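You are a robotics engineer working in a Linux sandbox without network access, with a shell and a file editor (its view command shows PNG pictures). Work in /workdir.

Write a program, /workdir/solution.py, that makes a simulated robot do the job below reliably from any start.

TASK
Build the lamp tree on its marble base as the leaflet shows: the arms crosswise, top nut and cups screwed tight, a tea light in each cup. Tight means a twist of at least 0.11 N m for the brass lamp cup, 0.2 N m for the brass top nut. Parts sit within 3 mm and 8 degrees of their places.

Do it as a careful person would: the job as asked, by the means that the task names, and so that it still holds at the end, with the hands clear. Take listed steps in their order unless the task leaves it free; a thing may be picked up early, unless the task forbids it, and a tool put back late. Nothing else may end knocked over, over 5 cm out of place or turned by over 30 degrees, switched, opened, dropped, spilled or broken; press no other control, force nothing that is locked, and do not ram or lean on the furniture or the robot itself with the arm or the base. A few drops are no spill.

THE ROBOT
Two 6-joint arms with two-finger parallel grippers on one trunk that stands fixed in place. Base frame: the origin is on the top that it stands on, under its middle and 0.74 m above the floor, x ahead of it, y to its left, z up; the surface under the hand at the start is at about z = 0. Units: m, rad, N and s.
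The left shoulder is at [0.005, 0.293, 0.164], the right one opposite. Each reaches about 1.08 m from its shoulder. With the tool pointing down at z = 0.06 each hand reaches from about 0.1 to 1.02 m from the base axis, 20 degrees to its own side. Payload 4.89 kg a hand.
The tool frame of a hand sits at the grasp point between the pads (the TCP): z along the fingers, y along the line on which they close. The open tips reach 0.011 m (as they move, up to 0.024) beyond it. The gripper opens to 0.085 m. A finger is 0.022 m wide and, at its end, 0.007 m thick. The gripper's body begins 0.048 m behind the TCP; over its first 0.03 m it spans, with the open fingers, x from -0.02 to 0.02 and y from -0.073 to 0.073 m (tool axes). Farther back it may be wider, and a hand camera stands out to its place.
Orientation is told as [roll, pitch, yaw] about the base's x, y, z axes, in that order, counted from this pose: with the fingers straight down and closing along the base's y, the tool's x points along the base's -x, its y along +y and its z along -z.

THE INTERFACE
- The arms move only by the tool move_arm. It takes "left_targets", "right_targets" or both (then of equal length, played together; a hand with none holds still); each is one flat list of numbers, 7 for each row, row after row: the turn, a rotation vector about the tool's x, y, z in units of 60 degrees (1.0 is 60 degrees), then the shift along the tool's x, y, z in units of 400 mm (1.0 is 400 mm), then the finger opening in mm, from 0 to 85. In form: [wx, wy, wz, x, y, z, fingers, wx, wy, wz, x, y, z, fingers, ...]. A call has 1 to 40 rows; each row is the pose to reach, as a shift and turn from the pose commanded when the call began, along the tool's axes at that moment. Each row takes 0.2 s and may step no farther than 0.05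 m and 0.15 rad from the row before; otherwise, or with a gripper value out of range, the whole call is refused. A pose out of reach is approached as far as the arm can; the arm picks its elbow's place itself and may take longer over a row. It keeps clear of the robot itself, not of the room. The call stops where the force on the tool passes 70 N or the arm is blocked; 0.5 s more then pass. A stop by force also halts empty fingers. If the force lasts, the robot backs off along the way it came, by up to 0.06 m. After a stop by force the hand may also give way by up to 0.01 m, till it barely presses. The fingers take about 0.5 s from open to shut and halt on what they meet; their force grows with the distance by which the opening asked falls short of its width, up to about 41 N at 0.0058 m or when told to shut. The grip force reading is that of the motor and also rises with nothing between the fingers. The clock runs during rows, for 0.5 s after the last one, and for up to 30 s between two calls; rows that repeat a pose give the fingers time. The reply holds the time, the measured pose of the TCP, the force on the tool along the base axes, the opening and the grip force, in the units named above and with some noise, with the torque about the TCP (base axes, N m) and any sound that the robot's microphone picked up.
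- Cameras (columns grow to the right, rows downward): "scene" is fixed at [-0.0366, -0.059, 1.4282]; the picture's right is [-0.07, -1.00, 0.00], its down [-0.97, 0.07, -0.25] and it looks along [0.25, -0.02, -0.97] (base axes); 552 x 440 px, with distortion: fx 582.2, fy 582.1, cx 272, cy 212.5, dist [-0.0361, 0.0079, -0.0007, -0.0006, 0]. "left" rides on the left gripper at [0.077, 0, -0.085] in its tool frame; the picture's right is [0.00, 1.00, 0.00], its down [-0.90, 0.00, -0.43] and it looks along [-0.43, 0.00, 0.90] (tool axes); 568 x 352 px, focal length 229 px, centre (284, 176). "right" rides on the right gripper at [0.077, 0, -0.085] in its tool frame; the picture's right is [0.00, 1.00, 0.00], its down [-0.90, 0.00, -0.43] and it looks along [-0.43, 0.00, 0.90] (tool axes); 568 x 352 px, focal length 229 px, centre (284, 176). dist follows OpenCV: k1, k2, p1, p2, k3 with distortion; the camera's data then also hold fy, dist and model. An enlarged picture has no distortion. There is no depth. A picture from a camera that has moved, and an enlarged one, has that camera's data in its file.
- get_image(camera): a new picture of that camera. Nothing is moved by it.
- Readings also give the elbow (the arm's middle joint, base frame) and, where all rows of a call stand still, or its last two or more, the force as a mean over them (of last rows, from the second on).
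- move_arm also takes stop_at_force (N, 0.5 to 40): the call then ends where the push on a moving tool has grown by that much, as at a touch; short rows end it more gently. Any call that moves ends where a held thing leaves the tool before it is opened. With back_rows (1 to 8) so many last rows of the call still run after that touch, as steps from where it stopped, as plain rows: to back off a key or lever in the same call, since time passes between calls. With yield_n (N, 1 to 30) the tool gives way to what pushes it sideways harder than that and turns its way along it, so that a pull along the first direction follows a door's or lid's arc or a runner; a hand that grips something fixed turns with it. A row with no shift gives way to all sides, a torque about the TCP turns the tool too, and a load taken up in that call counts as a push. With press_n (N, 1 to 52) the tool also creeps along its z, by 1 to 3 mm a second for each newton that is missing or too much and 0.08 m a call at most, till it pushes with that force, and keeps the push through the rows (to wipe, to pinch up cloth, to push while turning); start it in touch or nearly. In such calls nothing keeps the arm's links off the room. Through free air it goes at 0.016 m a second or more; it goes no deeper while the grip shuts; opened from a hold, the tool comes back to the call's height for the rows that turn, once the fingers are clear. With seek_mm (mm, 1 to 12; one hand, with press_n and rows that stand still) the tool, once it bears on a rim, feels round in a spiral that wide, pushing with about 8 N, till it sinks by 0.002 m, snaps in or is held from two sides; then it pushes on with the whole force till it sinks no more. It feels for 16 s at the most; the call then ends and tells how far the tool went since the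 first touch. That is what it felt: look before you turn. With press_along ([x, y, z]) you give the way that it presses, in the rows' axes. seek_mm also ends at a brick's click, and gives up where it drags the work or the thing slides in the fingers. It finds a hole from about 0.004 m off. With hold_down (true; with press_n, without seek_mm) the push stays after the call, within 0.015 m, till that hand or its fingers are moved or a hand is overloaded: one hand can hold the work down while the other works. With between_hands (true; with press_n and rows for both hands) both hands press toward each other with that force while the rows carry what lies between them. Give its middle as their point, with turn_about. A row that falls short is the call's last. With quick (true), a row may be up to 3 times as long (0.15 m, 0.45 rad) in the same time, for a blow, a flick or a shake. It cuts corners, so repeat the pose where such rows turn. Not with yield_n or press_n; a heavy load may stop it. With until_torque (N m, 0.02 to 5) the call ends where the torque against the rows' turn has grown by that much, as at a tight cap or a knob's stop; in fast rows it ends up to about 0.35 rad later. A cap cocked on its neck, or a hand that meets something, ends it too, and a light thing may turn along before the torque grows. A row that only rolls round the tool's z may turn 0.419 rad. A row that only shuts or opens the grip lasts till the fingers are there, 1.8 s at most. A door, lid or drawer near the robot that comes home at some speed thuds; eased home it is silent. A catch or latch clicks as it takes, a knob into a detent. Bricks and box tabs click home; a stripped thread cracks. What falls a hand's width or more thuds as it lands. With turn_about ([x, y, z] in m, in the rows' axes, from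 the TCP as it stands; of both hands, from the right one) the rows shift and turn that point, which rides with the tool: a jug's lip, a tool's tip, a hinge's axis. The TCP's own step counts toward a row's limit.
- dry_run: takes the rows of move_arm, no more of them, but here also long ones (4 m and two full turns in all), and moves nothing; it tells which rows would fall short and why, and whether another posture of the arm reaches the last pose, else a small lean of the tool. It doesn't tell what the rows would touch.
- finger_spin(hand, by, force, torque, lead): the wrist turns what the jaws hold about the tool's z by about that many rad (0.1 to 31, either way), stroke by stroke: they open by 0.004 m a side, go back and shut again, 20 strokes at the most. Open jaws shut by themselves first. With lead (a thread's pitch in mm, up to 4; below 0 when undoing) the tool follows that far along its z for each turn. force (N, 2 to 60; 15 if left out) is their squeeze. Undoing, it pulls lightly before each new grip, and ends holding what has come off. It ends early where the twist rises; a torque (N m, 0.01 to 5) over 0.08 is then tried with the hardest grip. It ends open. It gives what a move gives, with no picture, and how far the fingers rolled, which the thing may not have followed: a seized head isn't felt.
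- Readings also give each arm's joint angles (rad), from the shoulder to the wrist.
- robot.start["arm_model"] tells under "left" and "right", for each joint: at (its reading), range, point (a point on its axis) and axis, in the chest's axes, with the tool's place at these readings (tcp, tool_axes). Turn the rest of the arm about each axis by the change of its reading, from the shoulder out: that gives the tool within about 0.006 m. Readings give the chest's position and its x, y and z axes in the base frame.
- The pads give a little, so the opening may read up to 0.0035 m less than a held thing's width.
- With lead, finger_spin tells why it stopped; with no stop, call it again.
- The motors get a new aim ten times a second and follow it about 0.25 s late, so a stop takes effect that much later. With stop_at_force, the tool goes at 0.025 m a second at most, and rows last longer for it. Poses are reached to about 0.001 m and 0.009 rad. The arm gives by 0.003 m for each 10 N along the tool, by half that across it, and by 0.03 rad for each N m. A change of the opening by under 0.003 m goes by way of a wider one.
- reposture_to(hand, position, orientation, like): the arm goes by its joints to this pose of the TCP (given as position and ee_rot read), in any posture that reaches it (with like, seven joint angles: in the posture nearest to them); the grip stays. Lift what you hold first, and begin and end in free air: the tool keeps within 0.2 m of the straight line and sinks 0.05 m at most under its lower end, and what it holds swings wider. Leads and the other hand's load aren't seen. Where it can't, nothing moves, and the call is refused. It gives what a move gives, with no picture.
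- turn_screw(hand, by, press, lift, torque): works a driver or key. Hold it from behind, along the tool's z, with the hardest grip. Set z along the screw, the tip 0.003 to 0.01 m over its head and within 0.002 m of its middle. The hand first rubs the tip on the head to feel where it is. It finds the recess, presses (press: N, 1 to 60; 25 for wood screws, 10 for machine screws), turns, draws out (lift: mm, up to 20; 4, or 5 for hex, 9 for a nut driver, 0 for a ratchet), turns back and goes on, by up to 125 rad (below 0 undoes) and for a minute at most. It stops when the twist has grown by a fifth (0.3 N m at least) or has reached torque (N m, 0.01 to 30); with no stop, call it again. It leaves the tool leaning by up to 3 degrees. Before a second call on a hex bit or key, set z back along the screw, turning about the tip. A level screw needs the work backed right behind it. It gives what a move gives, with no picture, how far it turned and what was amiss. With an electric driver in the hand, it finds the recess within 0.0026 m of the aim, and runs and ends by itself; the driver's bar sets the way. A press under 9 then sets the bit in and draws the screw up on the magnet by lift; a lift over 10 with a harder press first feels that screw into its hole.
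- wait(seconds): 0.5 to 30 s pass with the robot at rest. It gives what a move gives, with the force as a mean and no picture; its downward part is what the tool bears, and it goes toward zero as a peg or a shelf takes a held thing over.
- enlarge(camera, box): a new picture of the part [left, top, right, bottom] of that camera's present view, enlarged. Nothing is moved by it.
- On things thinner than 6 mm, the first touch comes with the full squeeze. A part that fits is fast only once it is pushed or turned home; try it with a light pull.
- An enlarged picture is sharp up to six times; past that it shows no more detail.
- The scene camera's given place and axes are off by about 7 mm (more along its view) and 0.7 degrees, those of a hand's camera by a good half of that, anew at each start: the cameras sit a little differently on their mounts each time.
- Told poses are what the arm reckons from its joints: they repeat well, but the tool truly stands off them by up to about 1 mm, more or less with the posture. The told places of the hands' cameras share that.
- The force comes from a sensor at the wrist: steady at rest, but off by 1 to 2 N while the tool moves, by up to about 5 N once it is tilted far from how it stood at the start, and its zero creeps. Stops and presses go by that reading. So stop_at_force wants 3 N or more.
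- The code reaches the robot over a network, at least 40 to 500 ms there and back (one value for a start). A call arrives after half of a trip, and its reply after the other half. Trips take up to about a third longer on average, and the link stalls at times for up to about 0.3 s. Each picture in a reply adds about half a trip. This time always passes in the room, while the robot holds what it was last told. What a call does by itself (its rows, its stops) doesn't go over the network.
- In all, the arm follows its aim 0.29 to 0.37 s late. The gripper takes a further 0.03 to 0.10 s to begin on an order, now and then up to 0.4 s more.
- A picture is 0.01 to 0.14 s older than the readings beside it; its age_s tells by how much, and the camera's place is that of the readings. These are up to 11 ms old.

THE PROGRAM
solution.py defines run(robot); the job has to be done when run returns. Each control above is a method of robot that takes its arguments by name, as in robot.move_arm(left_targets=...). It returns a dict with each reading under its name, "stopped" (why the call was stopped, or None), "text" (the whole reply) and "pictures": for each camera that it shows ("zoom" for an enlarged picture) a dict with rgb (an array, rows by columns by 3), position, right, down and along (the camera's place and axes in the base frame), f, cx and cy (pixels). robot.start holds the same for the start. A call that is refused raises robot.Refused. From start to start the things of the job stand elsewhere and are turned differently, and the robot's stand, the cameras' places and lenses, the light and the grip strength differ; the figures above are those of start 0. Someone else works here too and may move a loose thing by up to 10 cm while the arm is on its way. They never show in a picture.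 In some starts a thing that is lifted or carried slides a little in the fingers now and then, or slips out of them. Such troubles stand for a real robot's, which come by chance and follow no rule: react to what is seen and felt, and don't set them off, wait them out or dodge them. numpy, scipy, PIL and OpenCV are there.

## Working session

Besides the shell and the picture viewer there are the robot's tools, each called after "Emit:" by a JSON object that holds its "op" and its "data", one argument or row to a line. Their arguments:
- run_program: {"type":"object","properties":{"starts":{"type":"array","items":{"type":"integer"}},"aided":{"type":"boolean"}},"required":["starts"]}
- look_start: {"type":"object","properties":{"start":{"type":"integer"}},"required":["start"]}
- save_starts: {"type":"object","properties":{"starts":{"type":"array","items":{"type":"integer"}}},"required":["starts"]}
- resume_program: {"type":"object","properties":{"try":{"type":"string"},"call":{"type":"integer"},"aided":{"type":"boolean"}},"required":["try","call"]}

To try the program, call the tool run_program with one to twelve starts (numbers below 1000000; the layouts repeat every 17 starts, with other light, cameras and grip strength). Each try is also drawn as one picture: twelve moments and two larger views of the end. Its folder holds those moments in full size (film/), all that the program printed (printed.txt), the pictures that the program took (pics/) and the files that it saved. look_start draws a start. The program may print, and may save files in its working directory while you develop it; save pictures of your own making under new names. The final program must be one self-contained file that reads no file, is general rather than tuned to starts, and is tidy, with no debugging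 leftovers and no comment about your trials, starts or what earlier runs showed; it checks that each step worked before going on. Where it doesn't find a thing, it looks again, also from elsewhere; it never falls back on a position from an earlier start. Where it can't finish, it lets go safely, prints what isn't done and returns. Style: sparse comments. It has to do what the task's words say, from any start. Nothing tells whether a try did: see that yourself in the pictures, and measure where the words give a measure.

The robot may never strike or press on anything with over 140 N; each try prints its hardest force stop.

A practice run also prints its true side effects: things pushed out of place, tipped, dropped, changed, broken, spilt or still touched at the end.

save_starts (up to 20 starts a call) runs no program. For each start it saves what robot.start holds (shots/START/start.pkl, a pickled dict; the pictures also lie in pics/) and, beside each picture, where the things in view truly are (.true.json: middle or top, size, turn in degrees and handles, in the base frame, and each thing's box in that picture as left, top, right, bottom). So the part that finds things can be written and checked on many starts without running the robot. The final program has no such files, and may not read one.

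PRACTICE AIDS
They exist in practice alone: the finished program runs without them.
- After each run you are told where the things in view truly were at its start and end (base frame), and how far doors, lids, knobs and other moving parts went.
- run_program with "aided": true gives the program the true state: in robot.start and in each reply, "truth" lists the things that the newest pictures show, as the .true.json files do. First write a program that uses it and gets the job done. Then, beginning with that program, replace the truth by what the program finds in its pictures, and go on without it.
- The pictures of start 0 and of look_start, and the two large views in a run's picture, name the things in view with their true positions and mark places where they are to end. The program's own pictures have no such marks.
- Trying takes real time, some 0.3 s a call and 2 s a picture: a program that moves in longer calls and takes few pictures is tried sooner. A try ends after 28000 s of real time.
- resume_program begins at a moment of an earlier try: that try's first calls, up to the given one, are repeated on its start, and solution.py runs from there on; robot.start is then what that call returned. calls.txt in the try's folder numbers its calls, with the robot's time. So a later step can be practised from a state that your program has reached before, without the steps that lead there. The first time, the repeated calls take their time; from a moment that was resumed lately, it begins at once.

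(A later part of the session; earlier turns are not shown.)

```bash
cd /workdir && wc -l src/*.py dev/*.py && cat dev/mk.sh && cat src/a_head.py src/b_body.py src/c_parts.py
```

```text
    64 src/a_head.py
    96 src/b_body.py
   177 src/c_parts.py
   130 src/d_plan.py
   255 src/e_sight.py
   103 src/f_find.py
   184 src/g_rig.py
    73 src/h_table.py
   118 src/i_scene.py
   139 src/j_hold.py
   160 src/k_move.py
   192 src/l_handle.py
   320 src/m_build.py
    14 src/z_run.py
    70 dev/dbg.py
    26 dev/e1.py
    21 dev/e2.py
    75 dev/e3.py
    32 dev/e4.py
    24 dev/e5.py
    59 dev/e6.py
    59 dev/e7.py
    26 dev/e8.py
    33 dev/e9.py
     2 dev/ed.py
    52 dev/feas.py
    10 dev/ins.py
    12 dev/load.py
    83 dev/mock.py
    15 dev/mock2.py
     6 dev/r1.py
    52 dev/r2.py
    47 dev/r3.py
    75 dev/shape.py
    10 dev/sheet.py
    29 dev/t1.py
    25 dev/t10.py
    25 dev/t11.py
    23 dev/t2.py
    21 dev/t3.py
     9 dev/t4.py
     6 dev/t5.py
    11 dev/t6.py
     7 dev/t7.py
    17 dev/t8.py
    19 dev/t9.py
    11 dev/tt.py
    33 dev/vis.py
    14 dev/xh.py
    49 dev/xlib.py
  3113 total
#!/bin/bash
cat /workdir/src/[a-z]_*.py "$@" > /workdir/solution.py
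"""Builds the lamp tree: red bead, long arm, green bead, short arm, top nut, four cups, four tea lights."""
from collections import namedtuple
from functools import cached_property
from itertools import product

import cv2
import numpy as np
from scipy import ndimage
from scipy.spatial.transform import Rotation

UP = np.array([0.0, 0.0, 1.0])
DOWNWARD = np.diag([-1.0, 1.0, -1.0])
MIRROR = np.array([1.0, -1.0, 1.0])


class Trouble(Exception):
    """A step did not work out."""


class NoWay(Trouble):
    """An arm can't get to a pose."""


def turn(vector):
    return Rotation.from_rotvec(vector).as_matrix()


def turn_vector(matrix):
    return Rotation.from_matrix(matrix).as_rotvec()


def about_z(angle):
    return turn(np.multiply.outer(angle, UP))


def wrap(angle, period=2 * np.pi):
    return (angle + period / 2) % period - period / 2


def nearest_angle(angles, wanted):
    return angles[np.argmin(abs(wrap(angles - wanted)))]


def unit(v):
    return v / np.maximum(np.linalg.norm(v, axis=-1, keepdims=True), 1e-12)


def heading(frame):
    return np.arctan2(frame[1, 0], frame[0, 0])


def tipped(yaw, lean):
    return about_z(yaw) @ turn(np.multiply.outer(lean, [0.0, -1.0, 0.0]))


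def tool_frame(yaw, tilt):
    """A negative tilt leans the hand away from its camera, which brings the camera over the fingers."""
    return tipped(yaw, tilt) @ DOWNWARD


def yaw_and_tilt(frame):
    yaw = np.arctan2(-frame[0, 1], frame[1, 1])
    ahead = frame[:2, 2] @ [np.cos(yaw), np.sin(yaw)]
    return yaw, np.arctan2(ahead, -frame[2, 2])


# ---------------------------------------------------------------- the robot's body

SHOULDER_OUT, FOREARM_OUT, WRIST_OUT = 0.138, 0.007, 0.134
UPPER_ARM, FOREARM, WRIST_LINK, TOOL_LENGTH = 0.425, 0.392, 0.1, 0.242
MAST = np.array([[0, 0, 0.02, 0.055], [0, 0, 0.06, 0.05], [0.025, 0, 0.1, 0.045], [-0.04, 0, 0.1, 0.045],
                 [-0.09, 0, 0.1, 0.045]] + [[-0.28 * h, 0, 0.11 + h, 0.03] for h in np.arange(0.03, 1.0, 0.035)])


def fingertip(opening):
    """How far the fingertips reach beyond the TCP."""
    return np.sqrt(0.057 ** 2 - (opening / 2 - 0.0055) ** 2) - 0.0323


def hand_balls(opening):
    """Balls (x, y, z, radius) in the tool frame that cover the gripper and its camera."""
    tip, half = fingertip(opening), opening / 2
    balls = [[0, 0, -0.135, 0.043], [0, 0, -0.1, 0.043], [-0.032, 0, -0.088, 0.022],
             [0.052, 0, -0.103, 0.012], [0.083, 0, -0.098, 0.024], [0, 0, -0.068, 0.023]]
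    for s in (-1, 1):
        balls += [[0, s * 0.028, -0.07, 0.024], [0, s * 0.054, -0.066, 0.022],
                  [0, s * (half / 2 + 0.037), tip / 2 - 0.056, 0.018],
                  [0, s * (half + 0.004), tip - 0.05, 0.015], [0, s * (half + 0.02), tip - 0.052, 0.015]]
        balls += [[x, s * (half + 0.004 + 0.1 * back), tip - back, 0.006 + 0.05 * back]
                  for x in (-0.006, 0.006) for back in (0.006, 0.018, 0.03)]
    return np.array(balls)


class Arm:
    """Kinematics of one arm, elbow up and wrist outward; the left arm mirrors the right."""

    def __init__(self, name, start):
        model = start["arm_model"][name]
        self.name = name
        self.flip = MIRROR if name == "left" else np.ones(3)
        self.shoulder = (np.array(model["point"][0]) + [0, 0, start["chest position"][2]]) * self.flip
        self.limits = np.delete(np.array(model["range"]), 2, axis=0)

    def solve(self, place, frame, margin=0.06):
        """Joint angles for tool poses; NaN where a pose is out of reach or near a limit."""
        frame = frame * self.flip[:, None] * self.flip
        x, z = frame[..., 0], frame[..., 2]
        wrist = place * self.flip - TOOL_LENGTH * z - self.shoulder
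        with np.errstate(invalid="ignore"):
            reach = np.sqrt(wrist[..., 0] ** 2 + wrist[..., 1] ** 2 - WRIST_OUT ** 2)
            pan = np.arctan2(wrist[..., 1], wrist[..., 0]) - np.arctan2(WRIST_OUT, reach)
            ahead, inward = self._plane(pan)
            bend = np.arccos(np.sum(z * inward, -1))
            pitch = np.arctan2(-np.sum(z * ahead, -1), -z[..., 2])
            link = np.cos(pitch)[..., None] * ahead - np.sin(pitch)[..., None] * UP
            a, b = reach - WRIST_LINK * np.cos(pitch), wrist[..., 2] + WRIST_LINK * np.sin(pitch)
            elbow = np.arccos((a * a + b * b - UPPER_ARM ** 2 - FOREARM ** 2) / (2 * UPPER_ARM * FOREARM))
            lift = np.arctan2(a, b) - np.arctan2(FOREARM * np.sin(elbow), UPPER_ARM + FOREARM * np.cos(elbow))
            roll = np.arctan2(-np.sum(x * np.cross(z, link), -1), -np.sum(x * link, -1))
            q = np.stack([pan, lift, elbow, lift + elbow - pitch, bend, roll], -1)
            good = ((q > self.limits[:, 0] + margin) & (q < self.limits[:, 1] - margin)).all(-1)
            good &= (reach > 0.08) & (elbow > 0.25) & (np.sin(bend) > 0.35)
        return np.where(good[..., None], q, np.nan)

    @staticmethod
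    def _plane(pan):
        c, s, zero = np.cos(pan), np.sin(pan), np.zeros_like(pan)
        return np.stack([c, s, zero], -1), np.stack([-s, c, zero], -1)

    def link_balls(self, q):
        """Centres (poses, balls, 3) and radii of balls that cover the links, from the foot to the wrist."""
        ahead, inward = self._plane(q[:, 0])

        def slanted(angle):
            return np.sin(angle)[:, None] * ahead + np.cos(angle)[:, None] * UP

        upper, fore = slanted(q[:, 1]), slanted(q[:, 1] + q[:, 2])
        pitch = q[:, 1] + q[:, 2] - q[:, 3]
        link = slanted(pitch + np.pi / 2)
        tool = np.cos(q[:, 4:5]) * inward - np.sin(q[:, 4:5]) * slanted(pitch)
        shoulder = self.shoulder + 0 * ahead
        elbow = shoulder + UPPER_ARM * upper
        knuckle = elbow + FOREARM * fore
        wrist = knuckle + WRIST_OUT * inward
        balls = [(shoulder + h * UP, r) for h, r in ((-0.15, 0.078), (-0.1, 0.066), (-0.05, 0.064), (0.01, 0.068))]
        balls += [(shoulder + d * inward, r) for d, r in ((0.06, 0.063), (0.11, 0.064), (0.15, 0.07))]
        balls += [(shoulder + SHOULDER_OUT * inward + d * upper, 0.056) for d in np.linspace(0.07, 0.355, 7)]
        balls += [(elbow + d * inward, r) for d, r in ((0.15, 0.07), (0.09, 0.064), (0.03, 0.063))]
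        balls += [(elbow + FOREARM_OUT * inward + d * fore, r)
                  for d, r in zip(np.linspace(0.04, 0.35, 9), [0.054, 0.048] + [0.043] * 7)]
        balls += [(knuckle + d * inward, r) for d, r in ((-0.015, 0.05), (0.04, 0.043), (0.085, 0.043))]
        balls += [(wrist + d * link, r) for d, r in ((-0.017, 0.048), (0.025, 0.043), (0.06, 0.043))]
        balls += [(wrist + WRIST_LINK * link + d * tool, r) for d, r in ((-0.017, 0.048), (0.03, 0.043), (0.07, 0.043))]
        return np.stack([c for c, _ in balls], 1) * self.flip, np.array([r for _, r in balls])

    def balls(self, place, frame, opening, q=None):
        """Balls (x, y, z, radius) in the base frame that cover the whole arm."""
        centres, radii = self.link_balls((self.solve(place, frame) if q is None else q)[None])
        tool = hand_balls(opening)
        return np.vstack([np.c_[centres[0], radii], np.c_[place + tool[:, :3] @ frame.T, tool[:, 3]]])


# ---------------------------------------------------------------- shapes (origin at the middle of the foot)

class Solid:
    """A profile of (distance from the axis, height), swept round a circle or, with half sizes, round a rectangle.

    A hollow one hides nothing; one without spacing shows no edges.
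    """

    GRID = 0.0001

    def __init__(self, profile, half=None, at=(0, 0, 0), hollow=False, spacing=0.0013):
        self.profile = profile = np.array(profile, float) / 1000
        self.half, self.at, self.hollow = half and np.array(half) / 1000, np.array(at) / 1000, hollow
        if half:
            signs = np.array([[1, 1], [-1, 1], [-1, -1], [1, -1]])
            flat = signs * (self.half + profile[:, :1, None])
        else:
            angles = np.arange(48) * np.pi / 24
            flat = profile[:, :1, None] * np.c_[np.cos(angles), np.sin(angles)]
        self.rings = self.at + np.dstack([flat, np.broadcast_to(profile[:, 1:], flat.shape[:2])])
        self._list_edges(spacing)
        self.low = profile.min(0) - 3 * self.GRID
        cells = np.round((profile - self.low) / self.GRID).astype(np.int32)
        section = cv2.fillPoly(np.zeros(cells.max(0)[::-1] + 4, np.uint8), [cells], 1)
        self.section = cv2.erode(section, np.ones((5, 5)), borderValue=0).astype(bool)

    def _list_edges(self, spacing):
        corner = self.rings
        beside = np.roll(corner, -1, 1)
        normal = unit(np.cross(beside[1:] - corner[:-1], corner[1:] - beside[:-1]))
        below, above = np.concatenate([normal[-1:], normal]), np.concatenate([normal, normal[:1]])
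        groups = [(corner[1:-1], beside[1:-1], below[1:-1], above[1:-1]), (corner[:-1], corner[1:], np.roll(normal, 1, 1), normal)]
        first, last, one, other = (np.concatenate([group[i].reshape(-1, 3) for group in groups]) for i in range(4))
        ends = np.cumsum(np.linalg.norm(last - first, axis=1))
        marks = np.arange(spacing / 2, ends[-1], spacing) if spacing else np.zeros(0)
        edge = np.searchsorted(ends, marks)
        self.points = last[edge] - (ends[edge] - marks)[:, None] * unit(last - first)[edge]
        self.tangents, self.faces = unit(last - first)[edge], np.stack([one[edge], other[edge]])
        self.crease = (self.faces[0] * self.faces[1]).sum(1) < np.cos(0.6)

    def edges(self, eye):
        """Points and directions of the creases and outlines that face the eye."""
        facing = (self.faces * (eye - self.points)).sum(2) > 0
        shown = (facing[0] != facing[1]) | (facing[0] & self.crease)
        return self.points[shown], self.tangents[shown]

    def blocks(self, starts, rays):
        """Which of the rays run through the solid."""
        with np.errstate(divide="ignore", invalid="ignore"):
            bounds = (np.array([self.rings.min((0, 1)), self.rings.max((0, 1))])[:, None] - starts) / rays
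        enters, leaves = np.maximum(bounds.min(0).max(1), 0.0006), bounds.max(0).min(1)
        crossing = (enters < leaves) & (not self.hollow)
        steps = enters[crossing, None] + (leaves - enters)[crossing, None] * np.linspace(0, 1, 40)
        crossing[crossing] = self.contains(starts[crossing, None] + steps[..., None] * rays[crossing, None]).any(1)
        return crossing

    def contains(self, points):
        x, y, z = np.moveaxis(points - self.at, -1, 0)
        out = np.hypot(x, y) if self.half is None else np.maximum(abs(x) - self.half[0], abs(y) - self.half[1])
        rows, columns = self.section.shape
        row = np.clip((z - self.low[1]) / self.GRID + 0.5, 0, rows - 1).astype(int)
        return self.section[row, np.clip((out - self.low[0]) / self.GRID + 0.5, 6 * (self.low[0] < 0), columns - 1).astype(int)]


def block(half, height, spacing):
    """A box; sizes in mm. Rounded edges show a little below the true top."""
    return Solid([(-min(half), 0), (0, 0), (0, height), (-min(half), height)], half, spacing=spacing)


def bead(girth, height, neck=12.0, collar=3.5, band=2.0, proud=0.15):
    """A barrel with a collar at each end and a band round its middle; sizes in mm."""
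    middle, sag = height / 2, girth - proud - neck
    arc = ((middle - collar) ** 2 + sag ** 2) / (2 * sag)
    belly = [(neck + sag - arc + np.sqrt(arc ** 2 - (z - middle) ** 2), z) for z in np.linspace(collar, middle - band, 6)]
    lower = [(8.8, middle), (8.85, 1.05), (9.9, 0), (13.5, 0), (13.5, collar), *belly, (girth, middle - band)]
    return [Solid(lower + [(r, height - z) for r, z in lower[::-1]])]


def bar(half_length):
    stud = [(0, 15), (2.85, 15), (2.93, 22.2), (2.1, 23.1), (0, 23.1)]
    hole = Solid([(0.3, 14.9), (0, 14.9), (0, 14.85)], (6, 6), hollow=True)
    return [block((half_length + 0.1, 15.1), 14.2, 0.003), hole] + [
        Solid(stud, at=(side * (half_length - 16), 0, 0), spacing=0.0008) for side in (-1, 1)]


SHAPES = {
    "base": [block((65.1, 65.1), 30.5, 0.005),
             Solid([(-5.9, 32), (0, 32), (0, 154.2), (-1.6, 156.2), (-5.9, 156.2)], (5.92, 5.92), spacing=0.0017),
             Solid([(0, 156.2), (3.9, 156.2), (3.9, 166.8), (3, 168.2), (0, 168.2)], spacing=0.001)],
    "red bead": bead(20.95, 40),
    "green bead": bead(17.9, 55),
    "long arm": bar(116),
    "short arm": bar(84),
    "top nut": [Solid([(0, 0), (13.45, 0), (13.5, 13.8), (6, 19), (8.9, 21.4), (10.15, 24), (10.4, 26.5), (9.9, 29.3), (8.4, 32),
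                       (6, 34.1), (2.9, 35.5), (1.25, 45.6), (0, 46)])],
    "cup": [Solid([(0, 0), (12, 0), (12, 10), (22.3, 11), (22.55, 23), (20.75, 23), (20.4, 13), (0, 13)])],
    "tea light": [Solid([(0, 0), (19, 0), (19.05, 17.9), (0, 17.9)], spacing=None)] + [
        Solid([(rim, 17.85), (rim, 17.9), (0, 17.9)], hollow=True) for rim in (18.25, 19.05)],
}

HEIGHT = {kind: max(solid.rings[..., 2].max() for solid in solids) for kind, solids in SHAPES.items()}
WIDTH = {kind: 2 * solids[0].rings[..., 1].max() for kind, solids in SHAPES.items()}
BAR_REACH = {"long arm": 0.116, "short arm": 0.084}
SLAB_HALF, SLAB_TOP, POST_HALF, POST_TOP, TIP_TOP = 0.065, 0.032, 0.006, 0.156, 0.168
BAR_HALF, BAR_TOP, STUD_INSET, CUP_FLOOR = 0.015, 0.015, 0.016, 0.013


def prism(middle, half=(0, 0), yaw=0.0, radius=0.0, low=0.0, high=0.0, slope=0.0):
    """An upright obstacle with rounded corners; with a slope it rises as a wedge along its x."""
    return [middle[0], middle[1], yaw, half[0], half[1], radius, low, high, slope]


class Part:
    def __init__(self, kind, place, frame=np.eye(3)):
        self.kind, self.place, self.frame = kind, np.array(place, float), np.array(frame, float)

    @classmethod
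    def resting(cls, kind, middle, frame):
        """A part that lies on the table."""
        part = cls(kind, np.zeros(3), frame)
        part.place = np.r_[middle[:2] - part.middle[:2], -part.lowest]
        return part

    @property
    def middle(self):
        return self.at([0, 0, HEIGHT[self.kind] / 2])

    @property
    def lowest(self):
        return self.at(SHAPES[self.kind][0].rings)[..., 2].min()

    @property
    def lean(self):
        return np.arccos(np.clip(self.frame[2, 2], -1, 1))

    @property
    def upright(self):
        return self.lean < 0.25

    def copy(self):
        return Part(self.kind, self.place, self.frame)

    def at(self, points):
        return self.place + np.asarray(points, float) @ self.frame.T

    def surroundings(self, margin):
        points = self.at(np.vstack([solid.rings.reshape(-1, 3) for solid in SHAPES[self.kind]]))
        return points[:, None] + margin * np.array([[1, 0, 0], [0, 1, 0], [-1, 0, 0], [0, -1, 0]])

    def balls(self):
        """Balls (x, y, z, radius) in the part's own frame that cover it."""
        if self.kind in BAR_REACH:
            end = BAR_REACH[self.kind] - 0.009
            return np.array([[x, y, 0.009, 0.012] for x in np.linspace(-end, end, 15) for y in (-0.006, 0.006)])
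        radius, height = WIDTH[self.kind] / 2, HEIGHT[self.kind]
        if height > 1.2 * radius:
            return np.array([[0, 0, z, radius] for z in (0.75 * radius, height - 0.75 * radius)])
        ring = np.arange(8) * np.pi / 4
        return np.array([[(radius - 0.01) * np.cos(a), (radius - 0.01) * np.sin(a), height / 2, 0.012] for a in ring])

    def prisms(self):
        z, yaw = self.place[2], heading(self.frame)
        if self.kind == "base":
            return [prism(self.place, (SLAB_HALF, SLAB_HALF), yaw, high=z + SLAB_TOP),
                    prism(self.place, (POST_HALF, POST_HALF), yaw, high=z + TIP_TOP)]
        corners = self.at(np.vstack([solid.rings.reshape(-1, 3) for solid in SHAPES[self.kind][:1]]))
        low, high = corners[:, 2].min(), corners[:, 2].max()
        if self.kind in BAR_REACH:
            studs = [prism(self.stud(side), radius=0.003, low=high, high=high + 0.009) for side in (-1, 1)]
            return [prism(self.place, (BAR_REACH[self.kind], BAR_HALF), yaw, low=low, high=high + 0.001)] + studs
        radius = np.linalg.norm((corners - self.middle)[:, :2], axis=1).max()
        return [prism(self.middle, radius=radius, low=low, high=high)]

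    def stud(self, side):
        return self.at([side * (BAR_REACH[self.kind] - STUD_INSET), 0, BAR_TOP])
```

```bash
cd /workdir && cat src/d_plan.py src/e_sight.py src/f_find.py
```

```text
# ---------------------------------------------------------------- clearance and routes
# A pose is (x, y, z, yaw, tilt).

def gap_to_prisms(points, prisms):
    x, y, yaw, half_x, half_y, radius, low, high, slope = prisms.T.astype(np.float32)
    dx, dy, z = points[..., 0:1] - x, points[..., 1:2] - y, points[..., 2:3]
    u, v = dx * np.cos(yaw) + dy * np.sin(yaw), dy * np.cos(yaw) - dx * np.sin(yaw)
    flat = np.hypot(np.maximum(abs(u) - half_x, 0), np.maximum(abs(v) - half_y, 0)) - radius
    gap = np.hypot(np.maximum(flat, 0), np.maximum(np.maximum(low - z, z - high), 0))
    over_wedge = np.where(slope > 0, (z - slope * (u + half_x)) / np.hypot(1, slope), 0)
    return np.maximum(gap, over_wedge).min(-1)


def gap_to_balls(points, centres, radii):
    centres = centres.astype(np.float32)
    squares = (points ** 2).sum(-1)[..., None] + (centres ** 2).sum(-1)[..., None, :]
    squares -= 2 * points @ np.swapaxes(centres, -1, -2)
    return (np.sqrt(np.maximum(squares, 0)) - radii.astype(np.float32)).min(-1)


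def between(a, b, step=0.015, angle=0.06):
    """Evenly spaced poses after a, up to and including b."""
    a, b = np.asarray(a, float), np.asarray(b, float)
    count = np.ceil(max(np.linalg.norm(b[:3] - a[:3]) / step, np.linalg.norm(b[3:] - a[3:]) / angle, 1))
    return a + np.outer(np.arange(1, count + 1) / count, b - a)


class Space:
    """What one arm, with given balls at its tool, has to keep clear of."""

    LINK_MARGIN, HAND_TO_SHOULDER = 0.01, 0.018

    def __init__(self, arm, tool_balls, prisms, balls, bounds):
        self.arm, self.tool_balls, self.balls, self.bounds = arm, tool_balls, balls, bounds
        self.prisms = np.array(prisms or [prism((9, 9))])
        # The shoulder's housing sweeps low over the table, so a tree near it bars all that lies beyond.
        pans, housing = np.arange(1.5, -3, -0.05), 6
        centres, radii = arm.link_balls(np.outer(pans, [1, 0, 0, 0, 0, 0]))
        barred = gap_to_prisms(centres[:, housing], self.prisms) < radii[housing] + self.LINK_MARGIN + 0.004
        self.least_pan = pans[barred].max(initial=-4)

    def slack(self, poses):
        """The least clearance of each pose; -1 where it is out of reach."""
        poses = np.atleast_2d(poses)
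        if len(poses) > 300:
            return np.concatenate([self.slack(poses[i:i + 300]) for i in range(0, len(poses), 300)])
        return self.slack_at(poses[:, :3], tool_frame(poses[:, 3], poses[:, 4]))

    def slack_at(self, places, frames):
        q = self.arm.solve(places, frames)
        reached = q[:, 0] > self.least_pan
        result = np.full(len(places), -1.0)
        if not reached.any():
            return result
        links, link_radii = self.arm.link_balls(q[reached])
        tool = places[reached, None] + self.tool_balls[:, :3] @ np.swapaxes(frames[reached], 1, 2)
        foot, trunk, wrist = 4, 17, 29
        points = np.concatenate([links[:, foot:], tool], 1).astype(np.float32)
        radii = np.concatenate([link_radii[foot:] + self.LINK_MARGIN, self.tool_balls[:, 3]])
        gap = np.minimum(gap_to_prisms(points, self.prisms), gap_to_balls(points, self.balls[:, :3], self.balls[:, 3]))
        right, left, back = self.bounds
        gap = np.minimum.reduce([gap, points[..., 1] - right, left - points[..., 1], back - points[..., 0]])
        gap = np.minimum(gap, points[..., 2] + np.where(radii < 0.013, 0.015, 0))
        outer = slice(wrist - foot, None)
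        gap[:, outer] = np.minimum(gap[:, outer], gap_to_balls(points[:, outer], links[:, :trunk], link_radii[:trunk]))
        hand = slice(len(link_radii) - foot, None)
        guarded = link_radii[:wrist] + self.HAND_TO_SHOULDER * (np.arange(wrist) < trunk)
        gap[:, hand] = np.minimum(gap[:, hand], gap_to_balls(points[:, hand], links[:, :wrist], guarded))
        result[reached] = (gap - radii).min(1)
        return result

    def route(self, start, goal, wanted):
        """Corner poses of a way from start to goal that keeps the wanted clearance except near its ends; or None."""
        start, goal = np.array(start, float), np.array(goal, float)
        first, last = self.slack([start, goal])
        first = 0 if first == -1 else first
        if last < min(0, first) - 0.002:
            return None
        joints = [self.arm.solve(pose[:3], tool_frame(*pose[3:]), margin=-1) for pose in (start, goal)]
        unwinding = np.nan_to_num((joints[1] - joints[0]) @ [1, 0, 0, 0, 0, -1]) * self.arm.flip[1]
        goal[3] = start[3] + unwinding + wrap(goal[3] - start[3] - unwinding)

        def free_share(a, b):
            poses = between(a, b)
            need = np.minimum.reduce([np.full(len(poses), wanted)] + [
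                slack - 0.002 + 0.12 * np.linalg.norm(poses[:, :3] - end[:3], axis=1)
                for slack, end in ((first, start), (last, goal))])
            return np.logical_and.accumulate(self.slack(poses) >= need).mean()

        def lifted(pose, z):
            return np.r_[pose[:2], max(pose[2], z), pose[3:]]

        for z in (0, 0.1, 0.15, 0.2, 0.25, 0.3, 0.36):
            corners = [start, lifted(start, z), lifted(goal, z), goal]
            if all(free_share(a, b) == 1 for a, b in zip(corners, corners[1:])):
                return shorten(corners, free_share)
        corners = search_route(start, goal, free_share)
        return shorten(corners, free_share) if corners else None


def shorten(corners, free_share):
    kept, i = [], 0
    while i < len(corners) - 1:
        i = next(j for j in range(len(corners) - 1, i, -1) if j == i + 1 or free_share(corners[i], corners[j]) == 1)
        kept.append(corners[i])
    return kept


def search_route(start, goal, free_share):
    """Grows a random tree from either end until the two meet."""
    random = np.random.default_rng(0)
    scale = np.array([1, 1, 1, 0.08, 0.25])
    low = np.minimum(start, goal) - [0.15, 0.15, 0, 0.7, 0.3]
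    high = np.maximum(start, goal) + [0.25, 0.15, 0.15, 0.7, 0.3]
    trees = [[[start]], [[goal]]]

    def grow(tree, aim):
        branch = tree[np.argmin(np.linalg.norm((np.array([branch[-1] for branch in tree]) - aim) * scale, axis=1))]
        share = free_share(branch[-1], aim)
        if share > 0:
            tree.append(branch + [branch[-1] + (aim - branch[-1]) * (share if share == 1 else 0.8 * share)])
        return share

    for attempt in range(800):
        grown, other = trees[attempt % 2], trees[1 - attempt % 2]
        if grow(grown, random.uniform(low, high)) > 0 and grow(other, grown[-1][-1]) == 1:
            return trees[0][-1] + trees[1][-1][-2::-1]
    return None


# ---------------------------------------------------------------- pictures and edge fitting

def edge_strength(step):
    return step / (step + 0.15)


class Camera:
    """A hand's camera: where it sits in the tool frame, and the colour of the felt as it sees it."""

    def __init__(self, data, tool):
        place, frame = tool
        self.place = frame.T @ (data["position"] - place)
        self.axes = self.told_axes = frame.T @ np.c_[data["right"], data["down"], data["along"]]
        self.f, self.centre = data["f"], np.array([data["cx"], data["cy"]]) - 0.5
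        self.size, self.felt = np.array(data["rgb"].shape[1::-1]), None


class View:
    """What a hand's camera sees from one pose, past the balls that cover the robot and past the part it holds."""

    def __init__(self, camera, tool, balls, held):
        self.camera, self.tool, self.held = camera, tool, held
        self.f, self.centre, self.size = camera.f, camera.centre, camera.size
        self.balls = balls[(balls[:, :3] - self.eye) @ self.axes[:, 2] > balls[:, 3] + 0.005]

    @property
    def eye(self):
        return self.tool[0] + self.tool[1] @ self.camera.place

    @property
    def axes(self):
        return self.tool[1] @ self.camera.axes

    def project(self, points):
        local = (points - self.eye) @ self.axes
        return self.centre + self.f * local[..., :2] / np.maximum(local[..., 2:], 1e-3)

    def scale(self, point):
        return self.f / max((point - self.eye) @ self.axes[:, 2], 1e-3)

    def on_level(self, pixels, z):
        rays = np.concatenate([(pixels - self.centre) / self.f, np.ones_like(pixels[..., :1])], -1) @ self.axes.T
        return self.eye + rays * (z - self.eye[2]) / np.minimum(rays[..., 2:], -1e-3)

    def shows(self, points, parts=()):
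        """Which points lie in the picture and are hidden neither by the robot nor by the parts."""
        pixels, rays = self.project(points), unit(self.eye - points)
        shown = ((pixels > 2) & (pixels < self.size - 3)).all(1)
        offsets = self.balls[:, :3] - points[:, None]
        along = np.maximum((offsets * rays[:, None]).sum(2), 0)
        shown &= ((offsets ** 2).sum(2) - along ** 2 > self.balls[:, 3] ** 2).all(1)
        for part in [*self.held, *parts]:
            for solid in SHAPES[part.kind]:
                shown[shown] = ~solid.blocks((points[shown] - part.place) @ part.frame, rays[shown] @ part.frame)
        return shown


class Picture(View):
    def __init__(self, data, camera, place, balls, held):
        frame = np.c_[data["right"], data["down"], data["along"]] @ camera.told_axes.T
        super().__init__(camera, (place, turn(turn_vector(frame))), balls, held)
        self.f, self.centre = data["f"], np.array([data["cx"], data["cy"]]) - 0.5
        self.rgb = cv2.GaussianBlur(np.asarray(data["rgb"], np.float32), (0, 0), 0.8)
        self.size = np.array(self.rgb.shape[1::-1])

    def sample(self, pixels):
        grid = pixels.astype(np.float32)
        return cv2.remap(self.rgb, grid[..., 0], grid[..., 1], cv2.INTER_LINEAR, borderMode=cv2.BORDER_REPLICATE)

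    def blot(self, pieces):
        """A mask of the convex hulls of some sets of points."""
        mask = np.zeros(self.rgb.shape[:2], np.uint8)
        for points in pieces:
            corners = np.clip(self.project(points.reshape(-1, 3)) * 16, -1e6, 1e6).astype(np.int32)
            cv2.fillConvexPoly(mask, cv2.convexHull(corners), 1, cv2.LINE_8, 4)
        return mask

    def silhouette(self, parts):
        return self.blot(part.at(solid.rings[i:i + 2]) for part in parts for solid in SHAPES[part.kind]
                         for i in range(len(solid.rings) - 1))

    @cached_property
    def robot_mask(self):
        angles = np.arange(16) * np.pi / 8
        sight = unit(self.balls[:, :3] - self.eye)
        across = unit(np.cross(sight, self.axes[:, 1]))
        rims = across[:, None] * np.cos(angles)[:, None] + np.cross(sight, across)[:, None] * np.sin(angles)[:, None]
        return self.blot(self.balls[:, None, :3] + 1.05 * self.balls[:, None, 3:] * rims) > 0

    @cached_property
    def edge_maps(self):
        """The edge strength across each of eight directions."""
        down, right = np.gradient(self.rgb, axis=(0, 1)) / (self.rgb.mean(2, keepdims=True) + 30)
        angles = np.arange(8, dtype=np.float32) * np.pi / 8
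        return [edge_strength(2 * np.linalg.norm(right * np.cos(a) + down * np.sin(a), axis=2)) for a in angles]

    def hidden(self, parts=()):
        """A mask of what the robot, its load and the parts cover."""
        return self.robot_mask | grown(self.silhouette([*self.held, *parts]), 2)

    @cached_property
    def colours(self):
        """For each pixel, the nearest of the known colours; hues count from the felt's."""
        logs = np.log(self.rgb + 6)
        hue = logs[..., [0, 2]] - logs[..., 1:2]
        if self.camera.felt is None:
            greenish = hue[(hue[..., 0] < 0.02) & (hue[..., 1] < -0.08) & (self.rgb[..., 1] > 40)]
            self.camera.felt = np.median(greenish, 0)
            for _ in range(4):
                self.camera.felt = np.median(greenish[np.linalg.norm(greenish - self.camera.felt, axis=1) < 0.1], 0)
        hue = hue - self.camera.felt
        nearest = np.argmin([((hue - np.float32(tone)) ** 2).sum(2) for _, tone in TONES], 0)
        colours = np.array([colour for colour, _ in TONES], np.uint8)[nearest]
        colours[(self.rgb.max(2) < 32) & (colours <= WHITE)] = DARK
        return colours


class Edges:
    """The edges of some parts as one picture should show them."""

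    def __init__(self, picture, parts, covers=()):
        self.picture, self.anchor = picture, parts[0]
        points, tangents = [], []
        for part in parts:
            for solid in SHAPES[part.kind]:
                at, along = solid.edges((picture.eye - part.place) @ part.frame)
                points.append(part.at(at))
                tangents.append(along @ part.frame.T)
        points, tangents = np.vstack(points), np.vstack(tangents)
        shown = picture.shows(points, [*parts, *covers])
        shown &= np.linalg.norm(np.cross(tangents, unit(picture.eye - points)), axis=1) > 0.15
        self.points = (points[shown] - self.anchor.place) @ self.anchor.frame
        self.tangents = tangents[shown] @ self.anchor.frame

    def layout(self):
        """Places, pixels and picture normals of the edge points, and how a shift in space moves the pixels."""
        picture, points = self.picture, self.anchor.at(self.points)
        pixels = picture.project(points)
        along = unit(picture.project(points + 1e-4 * self.tangents @ self.anchor.frame.T) - pixels)
        rates = np.stack([picture.project(points + 1e-5 * axis) - pixels for axis in np.eye(3)], 2) / 1e-5
        return points, pixels, along[:, ::-1] * [1, -1], rates

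    def contrast(self, pixels, normals, reach):
        """Offsets along the normals, and the edge strength at each."""
        offsets = np.arange(-np.ceil(reach) - 2, np.ceil(reach) + 2.1, 0.5)
        colours = self.picture.sample(pixels[:, None] + offsets[:, None] * normals[:, None])
        step = np.linalg.norm(colours[:, 4:] - colours[:, :-4], axis=2) / (colours[:, 2:-2].mean(2) + 30)
        return offsets[2:-2], edge_strength(step)

    def match(self, reach):
        """For each point: its place, the offset of the nearest good edge, the offset's rates and a weight."""
        points, pixels, normals, rates = self.layout()
        rates = np.einsum("ni,nij->nj", normals, rates)
        scale = np.median(np.linalg.norm(rates, axis=1))
        reach = max(reach * scale, 1.5)
        offsets, strength = self.contrast(pixels, normals, reach)
        before, here, after = strength[:, :-2], strength[:, 1:-1], strength[:, 2:]
        merit = here * (here >= before) * (here > after) * np.exp(-(offsets[1:-1] / reach) ** 2)
        pick = np.arange(len(merit)), merit.argmax(1)
        bend = np.minimum(before[pick] - 2 * here[pick] + after[pick], -1e-6)
        found = offsets[1:-1][pick[1]] + np.clip(0.25 * (before[pick] - after[pick]) / bend, -0.25, 0.25)
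        noise = np.hypot(0.4, 0.00015 * scale)
        weight = here[pick] ** 2 * (merit[pick] > 0) / (1 + (found / max(noise, reach / 3)) ** 2) ** 2
        return points, found / noise, rates / noise, weight

    def support(self):
        """The share of the points that lie on an edge of the picture."""
        _, offset, _, weight = self.match(0.0006)
        return np.mean((weight > 0.03) & (abs(offset) < 2))


def search_edges(sights, pivot, reach, axes):
    """The shift and turn, within reach, that brings most edges onto those of the pictures."""
    random, tables = np.random.default_rng(0), []
    for edges in sights:
        points, pixels, normals, rates = (a[::1 + len(a) // 250] for a in edges.layout())
        slopes = np.concatenate([rates @ axes, np.cross((points - pivot)[:, None], rates) @ axes], 2) * reach
        extents = np.sqrt((np.einsum("ni,nij->nj", normals, slopes) ** 2).mean(0))
        direction = np.round(np.arctan2(normals[:, 1], normals[:, 0]) * 8 / np.pi).astype(int) % 8
        tables.append((edges.picture, pixels, direction, slopes, extents))
    best = np.zeros((1, 6))
    for spread, kept in ((1, 25), (0.25, 10), (0.1, 4), (0.03, 1)):
        trials = np.repeat(best, 1500 // len(best), 0)
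        trials = np.vstack([best, np.clip(trials + spread * random.uniform(-1, 1, trials.shape), -1, 1)])
        merit = 0
        for picture, pixels, direction, slopes, extents in tables:
            blur = next(b for b in np.geomspace(0.5, 500, 40) if np.prod(np.maximum(spread * extents / b, 1)) < 300 / len(best) ** 0.5)
            strength = np.stack([cv2.GaussianBlur(layer, (0, 0), blur / 2) for layer in picture.edge_maps])
            at = np.clip(pixels[..., None] + slopes @ trials.T + 0.5, 0, picture.size[:, None] - 1).astype(int)
            merit = merit + strength[direction[:, None], at[:, 1], at[:, 0]].sum(0)
        best = trials[np.argsort(-merit)[:kept]]
    return best[0] * reach


def move_together(parts, shift, spin=(0, 0, 0), pivot=None):
    pivot = parts[0].place if pivot is None else pivot
    for part in parts:
        part.place, part.frame = pivot + shift + turn(spin) @ (part.place - pivot), turn(spin) @ part.frame


def fit(parts, pictures, doubt, covers=(), axes=np.eye(3), pivot=None, camera_doubt=(0,) * 6):
    """Moves the parts, as one body, onto their edges in the pictures; returns how well they then agree (0 to 1).

    doubt tells how far off they may be: three shifts along the axes and three turns about them.
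    With camera_doubt the camera's mount is fitted too.
    """
    anchor, camera = parts[0], pictures[0].camera
    pivot = np.zeros(3) if pivot is None else (pivot - anchor.place) @ anchor.frame
    firmness = 4 / np.maximum(np.r_[doubt, camera_doubt], 1e-7) ** 2
    total = np.zeros(12)

    def look():
        return [edges for edges in (Edges(picture, parts, covers) for picture in pictures) if len(edges.points) > 12]

    sights = look()
    if sights and not any(camera_doubt):
        total[:6] = search_edges(sights, anchor.at(pivot), np.array(doubt), axes)
        move_together(parts, axes @ total[:3], axes @ total[3:6], anchor.at(pivot))
        sights = look()
    if not sights:
        return 0.0
    for width in (0.003, 0.002, 0.0015) * any(camera_doubt) + (0.001, 0.001, 0.0007, 0.0007, 0.0005, 0.0004, 0.0004):
        system, pull = np.diag(firmness), -firmness * total
        for edges in sights:
            points, offset, rates, weight = edges.match(width)
            frame, eye = edges.picture.tool[1], edges.picture.eye
            slopes = np.hstack([rates @ axes, np.cross(points - anchor.at(pivot), rates) @ axes,
                                -rates @ frame, -np.cross(points - eye, rates) @ frame])
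            weight = weight * min(1, 200 / len(weight))
            system += slopes.T @ (slopes * weight[:, None])
            pull += slopes.T @ (offset * weight)
        step = np.linalg.solve(system, pull)
        total += step
        move_together(parts, axes @ step[:3], axes @ step[3:6], anchor.at(pivot))
        camera.place, camera.axes = camera.place + step[6:9], turn(step[9:]) @ camera.axes
    return np.average([edges.support() for edges in sights], weights=[len(edges.points) for edges in sights])


def calibrate(base, pictures):
    """Finds the camera's true mount from pictures of the base at several rolls of the hand."""
    camera, seen = pictures[0].camera, []
    for picture in pictures:
        copy = base.copy()
        fit([copy], [picture], [0.02, 0.02, 0.012, 0, 0, 0.05])
        if fit([copy], [picture], [0.003, 0.003, 0.005, 0.01, 0.01, 0.02]) > 0.5:
            seen.append((picture, copy))
    if len(seen) < 3:
        return 0.0
    system = np.vstack([np.c_[np.eye(3)[:, :2], -picture.tool[1]] for picture, _ in seen])
    answer = np.linalg.lstsq(system, np.concatenate([copy.place for _, copy in seen]), rcond=None)[0]
    camera.place = camera.place + answer[2:]
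    base.place, base.frame = np.r_[answer[:2], 0], about_z(heading(seen[0][1].frame))
    return fit([base], [picture for picture, _ in seen], [0.01, 0.01, 0, 0, 0, 0.05], camera_doubt=[0.008] * 3 + [0.01] * 3)


# ---------------------------------------------------------------- finding things

FELT, WHITE, BRASS, WOOD, RED, GREEN, OTHER, DARK = range(8)
TONES = [(FELT, (0, 0)), (FELT, (-0.1, -0.1)), (WHITE, (0.3, 0.16)), (WOOD, (0.53, -0.22)), (WOOD, (0.75, -0.3)),
         (BRASS, (0.6, -0.9)), (BRASS, (0.3, -0.8)), (RED, (1.5, 0.25)), (GREEN, (-0.6, -0.5)), (OTHER, (-0.2, 0.5))]
COLOUR = {"base": WHITE, "red bead": RED, "green bead": GREEN, "long arm": WOOD, "short arm": WOOD,
          "top nut": BRASS, "cup": BRASS, "tea light": WHITE}


def grown(mask, pixels):
    size = 2 * int(round(pixels)) + 1
    return cv2.dilate(mask.astype(np.uint8), cv2.getStructuringElement(cv2.MORPH_ELLIPSE, (size, size))) > 0


def painted(picture, part):
    """Where the picture should show the part's own colour; sides that mirror the felt or lie in shade don't."""
    if COLOUR[part.kind] not in (WHITE, WOOD):
        return picture.silhouette([part]) > 0
    rings = part.at(SHAPES[part.kind][0].rings)
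    return picture.blot([rings[1 if part.frame[2, 2] < -0.5 else 2]]) > 0


def filling(picture, part, hidden):
    """How well the part's outline is filled with its colour (0 to 1); 0 where too little of it shows."""
    core = painted(picture, part)
    colours = picture.colours[core & ~hidden & (picture.colours != DARK)]
    if len(colours) < max(0.3 * core.sum(), 20):
        return 0.0
    own = np.mean(colours == COLOUR[part.kind])
    return own + 0.7 * min(own, 1 - own - np.mean(colours == FELT))


def likeness(picture, part, hidden):
    """How well the picture's colours agree with the part standing free on the felt (0 to 1)."""
    scale = picture.scale(part.place)
    near = grown(picture.silhouette([part]), max(1, 0.001 * scale))
    ring = picture.colours[grown(near, max(2, 0.004 * scale)) & ~near & ~hidden & (picture.colours != DARK)]
    if not len(ring):
        return 0.0
    return filling(picture, part, hidden) * np.mean(ring != COLOUR[part.kind]) * min(1, 1.6 * np.mean(ring == FELT))


def bare_share(picture, part, hidden, margin=0.0):
    """How much felt shows where the part should be."""
    core = ~grown(~painted(picture, part), np.clip(margin * picture.scale(part.place), 1, 10))
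    shown = core & ~hidden
    return (picture.colours[shown] == FELT).sum() / max(shown.sum(), 0.3 * core.sum(), 60)


def in_full_view(picture, part, hidden):
    pixels = picture.project(part.at(SHAPES[part.kind][0].rings))
    if not ((pixels > 2) & (pixels < picture.size - 3)).all():
        return False
    return not (grown(painted(picture, part), 2) & hidden).any()


def guesses(picture, kind, hidden):
    """Rough poses at which the picture's colours suggest a part of this kind."""
    mask = (picture.colours == COLOUR[kind]) & ~hidden
    mask = ndimage.binary_fill_holes(cv2.morphologyEx(mask.astype(np.uint8), cv2.MORPH_CLOSE, np.ones((3, 3))))
    mask = cv2.morphologyEx(mask.astype(np.uint8), cv2.MORPH_OPEN, np.ones((5, 5)))
    solid = SHAPES[kind][0]
    level = max(map(tuple, solid.profile))[1]
    if solid.half is not None:
        for outline in cv2.findContours(mask, cv2.RETR_EXTERNAL, cv2.CHAIN_APPROX_SIMPLE)[0]:
            middle, sides, angle = cv2.minAreaRect(picture.on_level(outline[:, 0].astype(float), level)[:, :2].astype(np.float32))
            if (abs(np.sort(sides) - 2 * np.sort(solid.half)) < 0.026).all():
                yield Part(kind, [*middle, 0], about_z(np.radians(angle + 90 * (sides[1] > sides[0]))))
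        return
    depth = cv2.distanceTransform(mask, cv2.DIST_L2, 5)
    peaks = np.argwhere((depth > 2.5) & (depth == ndimage.maximum_filter(depth, 9)))
    taken = []
    for row, column in sorted(peaks, key=lambda peak: -depth[tuple(peak)]):
        place = picture.on_level(np.array([column, row], float), level)
        size = depth[row, column] / picture.scale(place) / (WIDTH[kind] / 2)
        if 0.6 < size < 1.4 and all(np.linalg.norm(place - other) > 0.6 * WIDTH[kind] for other in taken):
            taken.append(place)
            yield Part(kind, [*place[:2], 0])


def slab_guesses(picture, hidden):
    """The base at up to two places where a square of its size holds most white and is best ringed by felt."""
    cell = 0.003
    steps, near = np.arange(-150, 151) * cell, np.arange(-38, 39) * cell
    points = np.dstack(np.broadcast_arrays(picture.eye[0] + steps[:, None], picture.eye[1] + steps, SLAB_TOP))
    pixels = np.clip(picture.project(points), -9, 9999).astype(np.float32)
    evidence = ((picture.colours == WHITE).astype(np.float32) - (picture.colours == FELT)) * ~hidden
    evidence = cv2.remap(evidence, pixels[..., 0], pixels[..., 1], cv2.INTER_LINEAR)
    yaws, merits = np.arange(0, np.pi / 2, 0.06), []
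    for c, s in zip(np.cos(yaws), np.sin(yaws)):
        out = np.maximum(abs(c * near[:, None] + s * near), abs(c * near - s * near[:, None])) - SLAB_HALF
        inside, ring = out < 0, (out > 0) & (out < 0.015)
        whiteness = cv2.filter2D(evidence, -1, inside / inside.sum(), borderType=cv2.BORDER_CONSTANT)
        frame = cv2.filter2D(evidence, -1, ring / -ring.sum(), borderType=cv2.BORDER_CONSTANT)
        merits.append(np.maximum(whiteness, 0) * np.maximum(frame, 0))
    merits = np.array(merits)
    for _ in range(2):
        yaw, row, column = np.unravel_index(np.argmax(merits), merits.shape)
        if merits[yaw, row, column] > 0.12:
            yield Part("base", [*points[row, column, :2], 0], about_z(yaws[yaw]))
        merits[:, np.linalg.norm(points - points[row, column], axis=2) < 2 * SLAB_HALF] = 0
```

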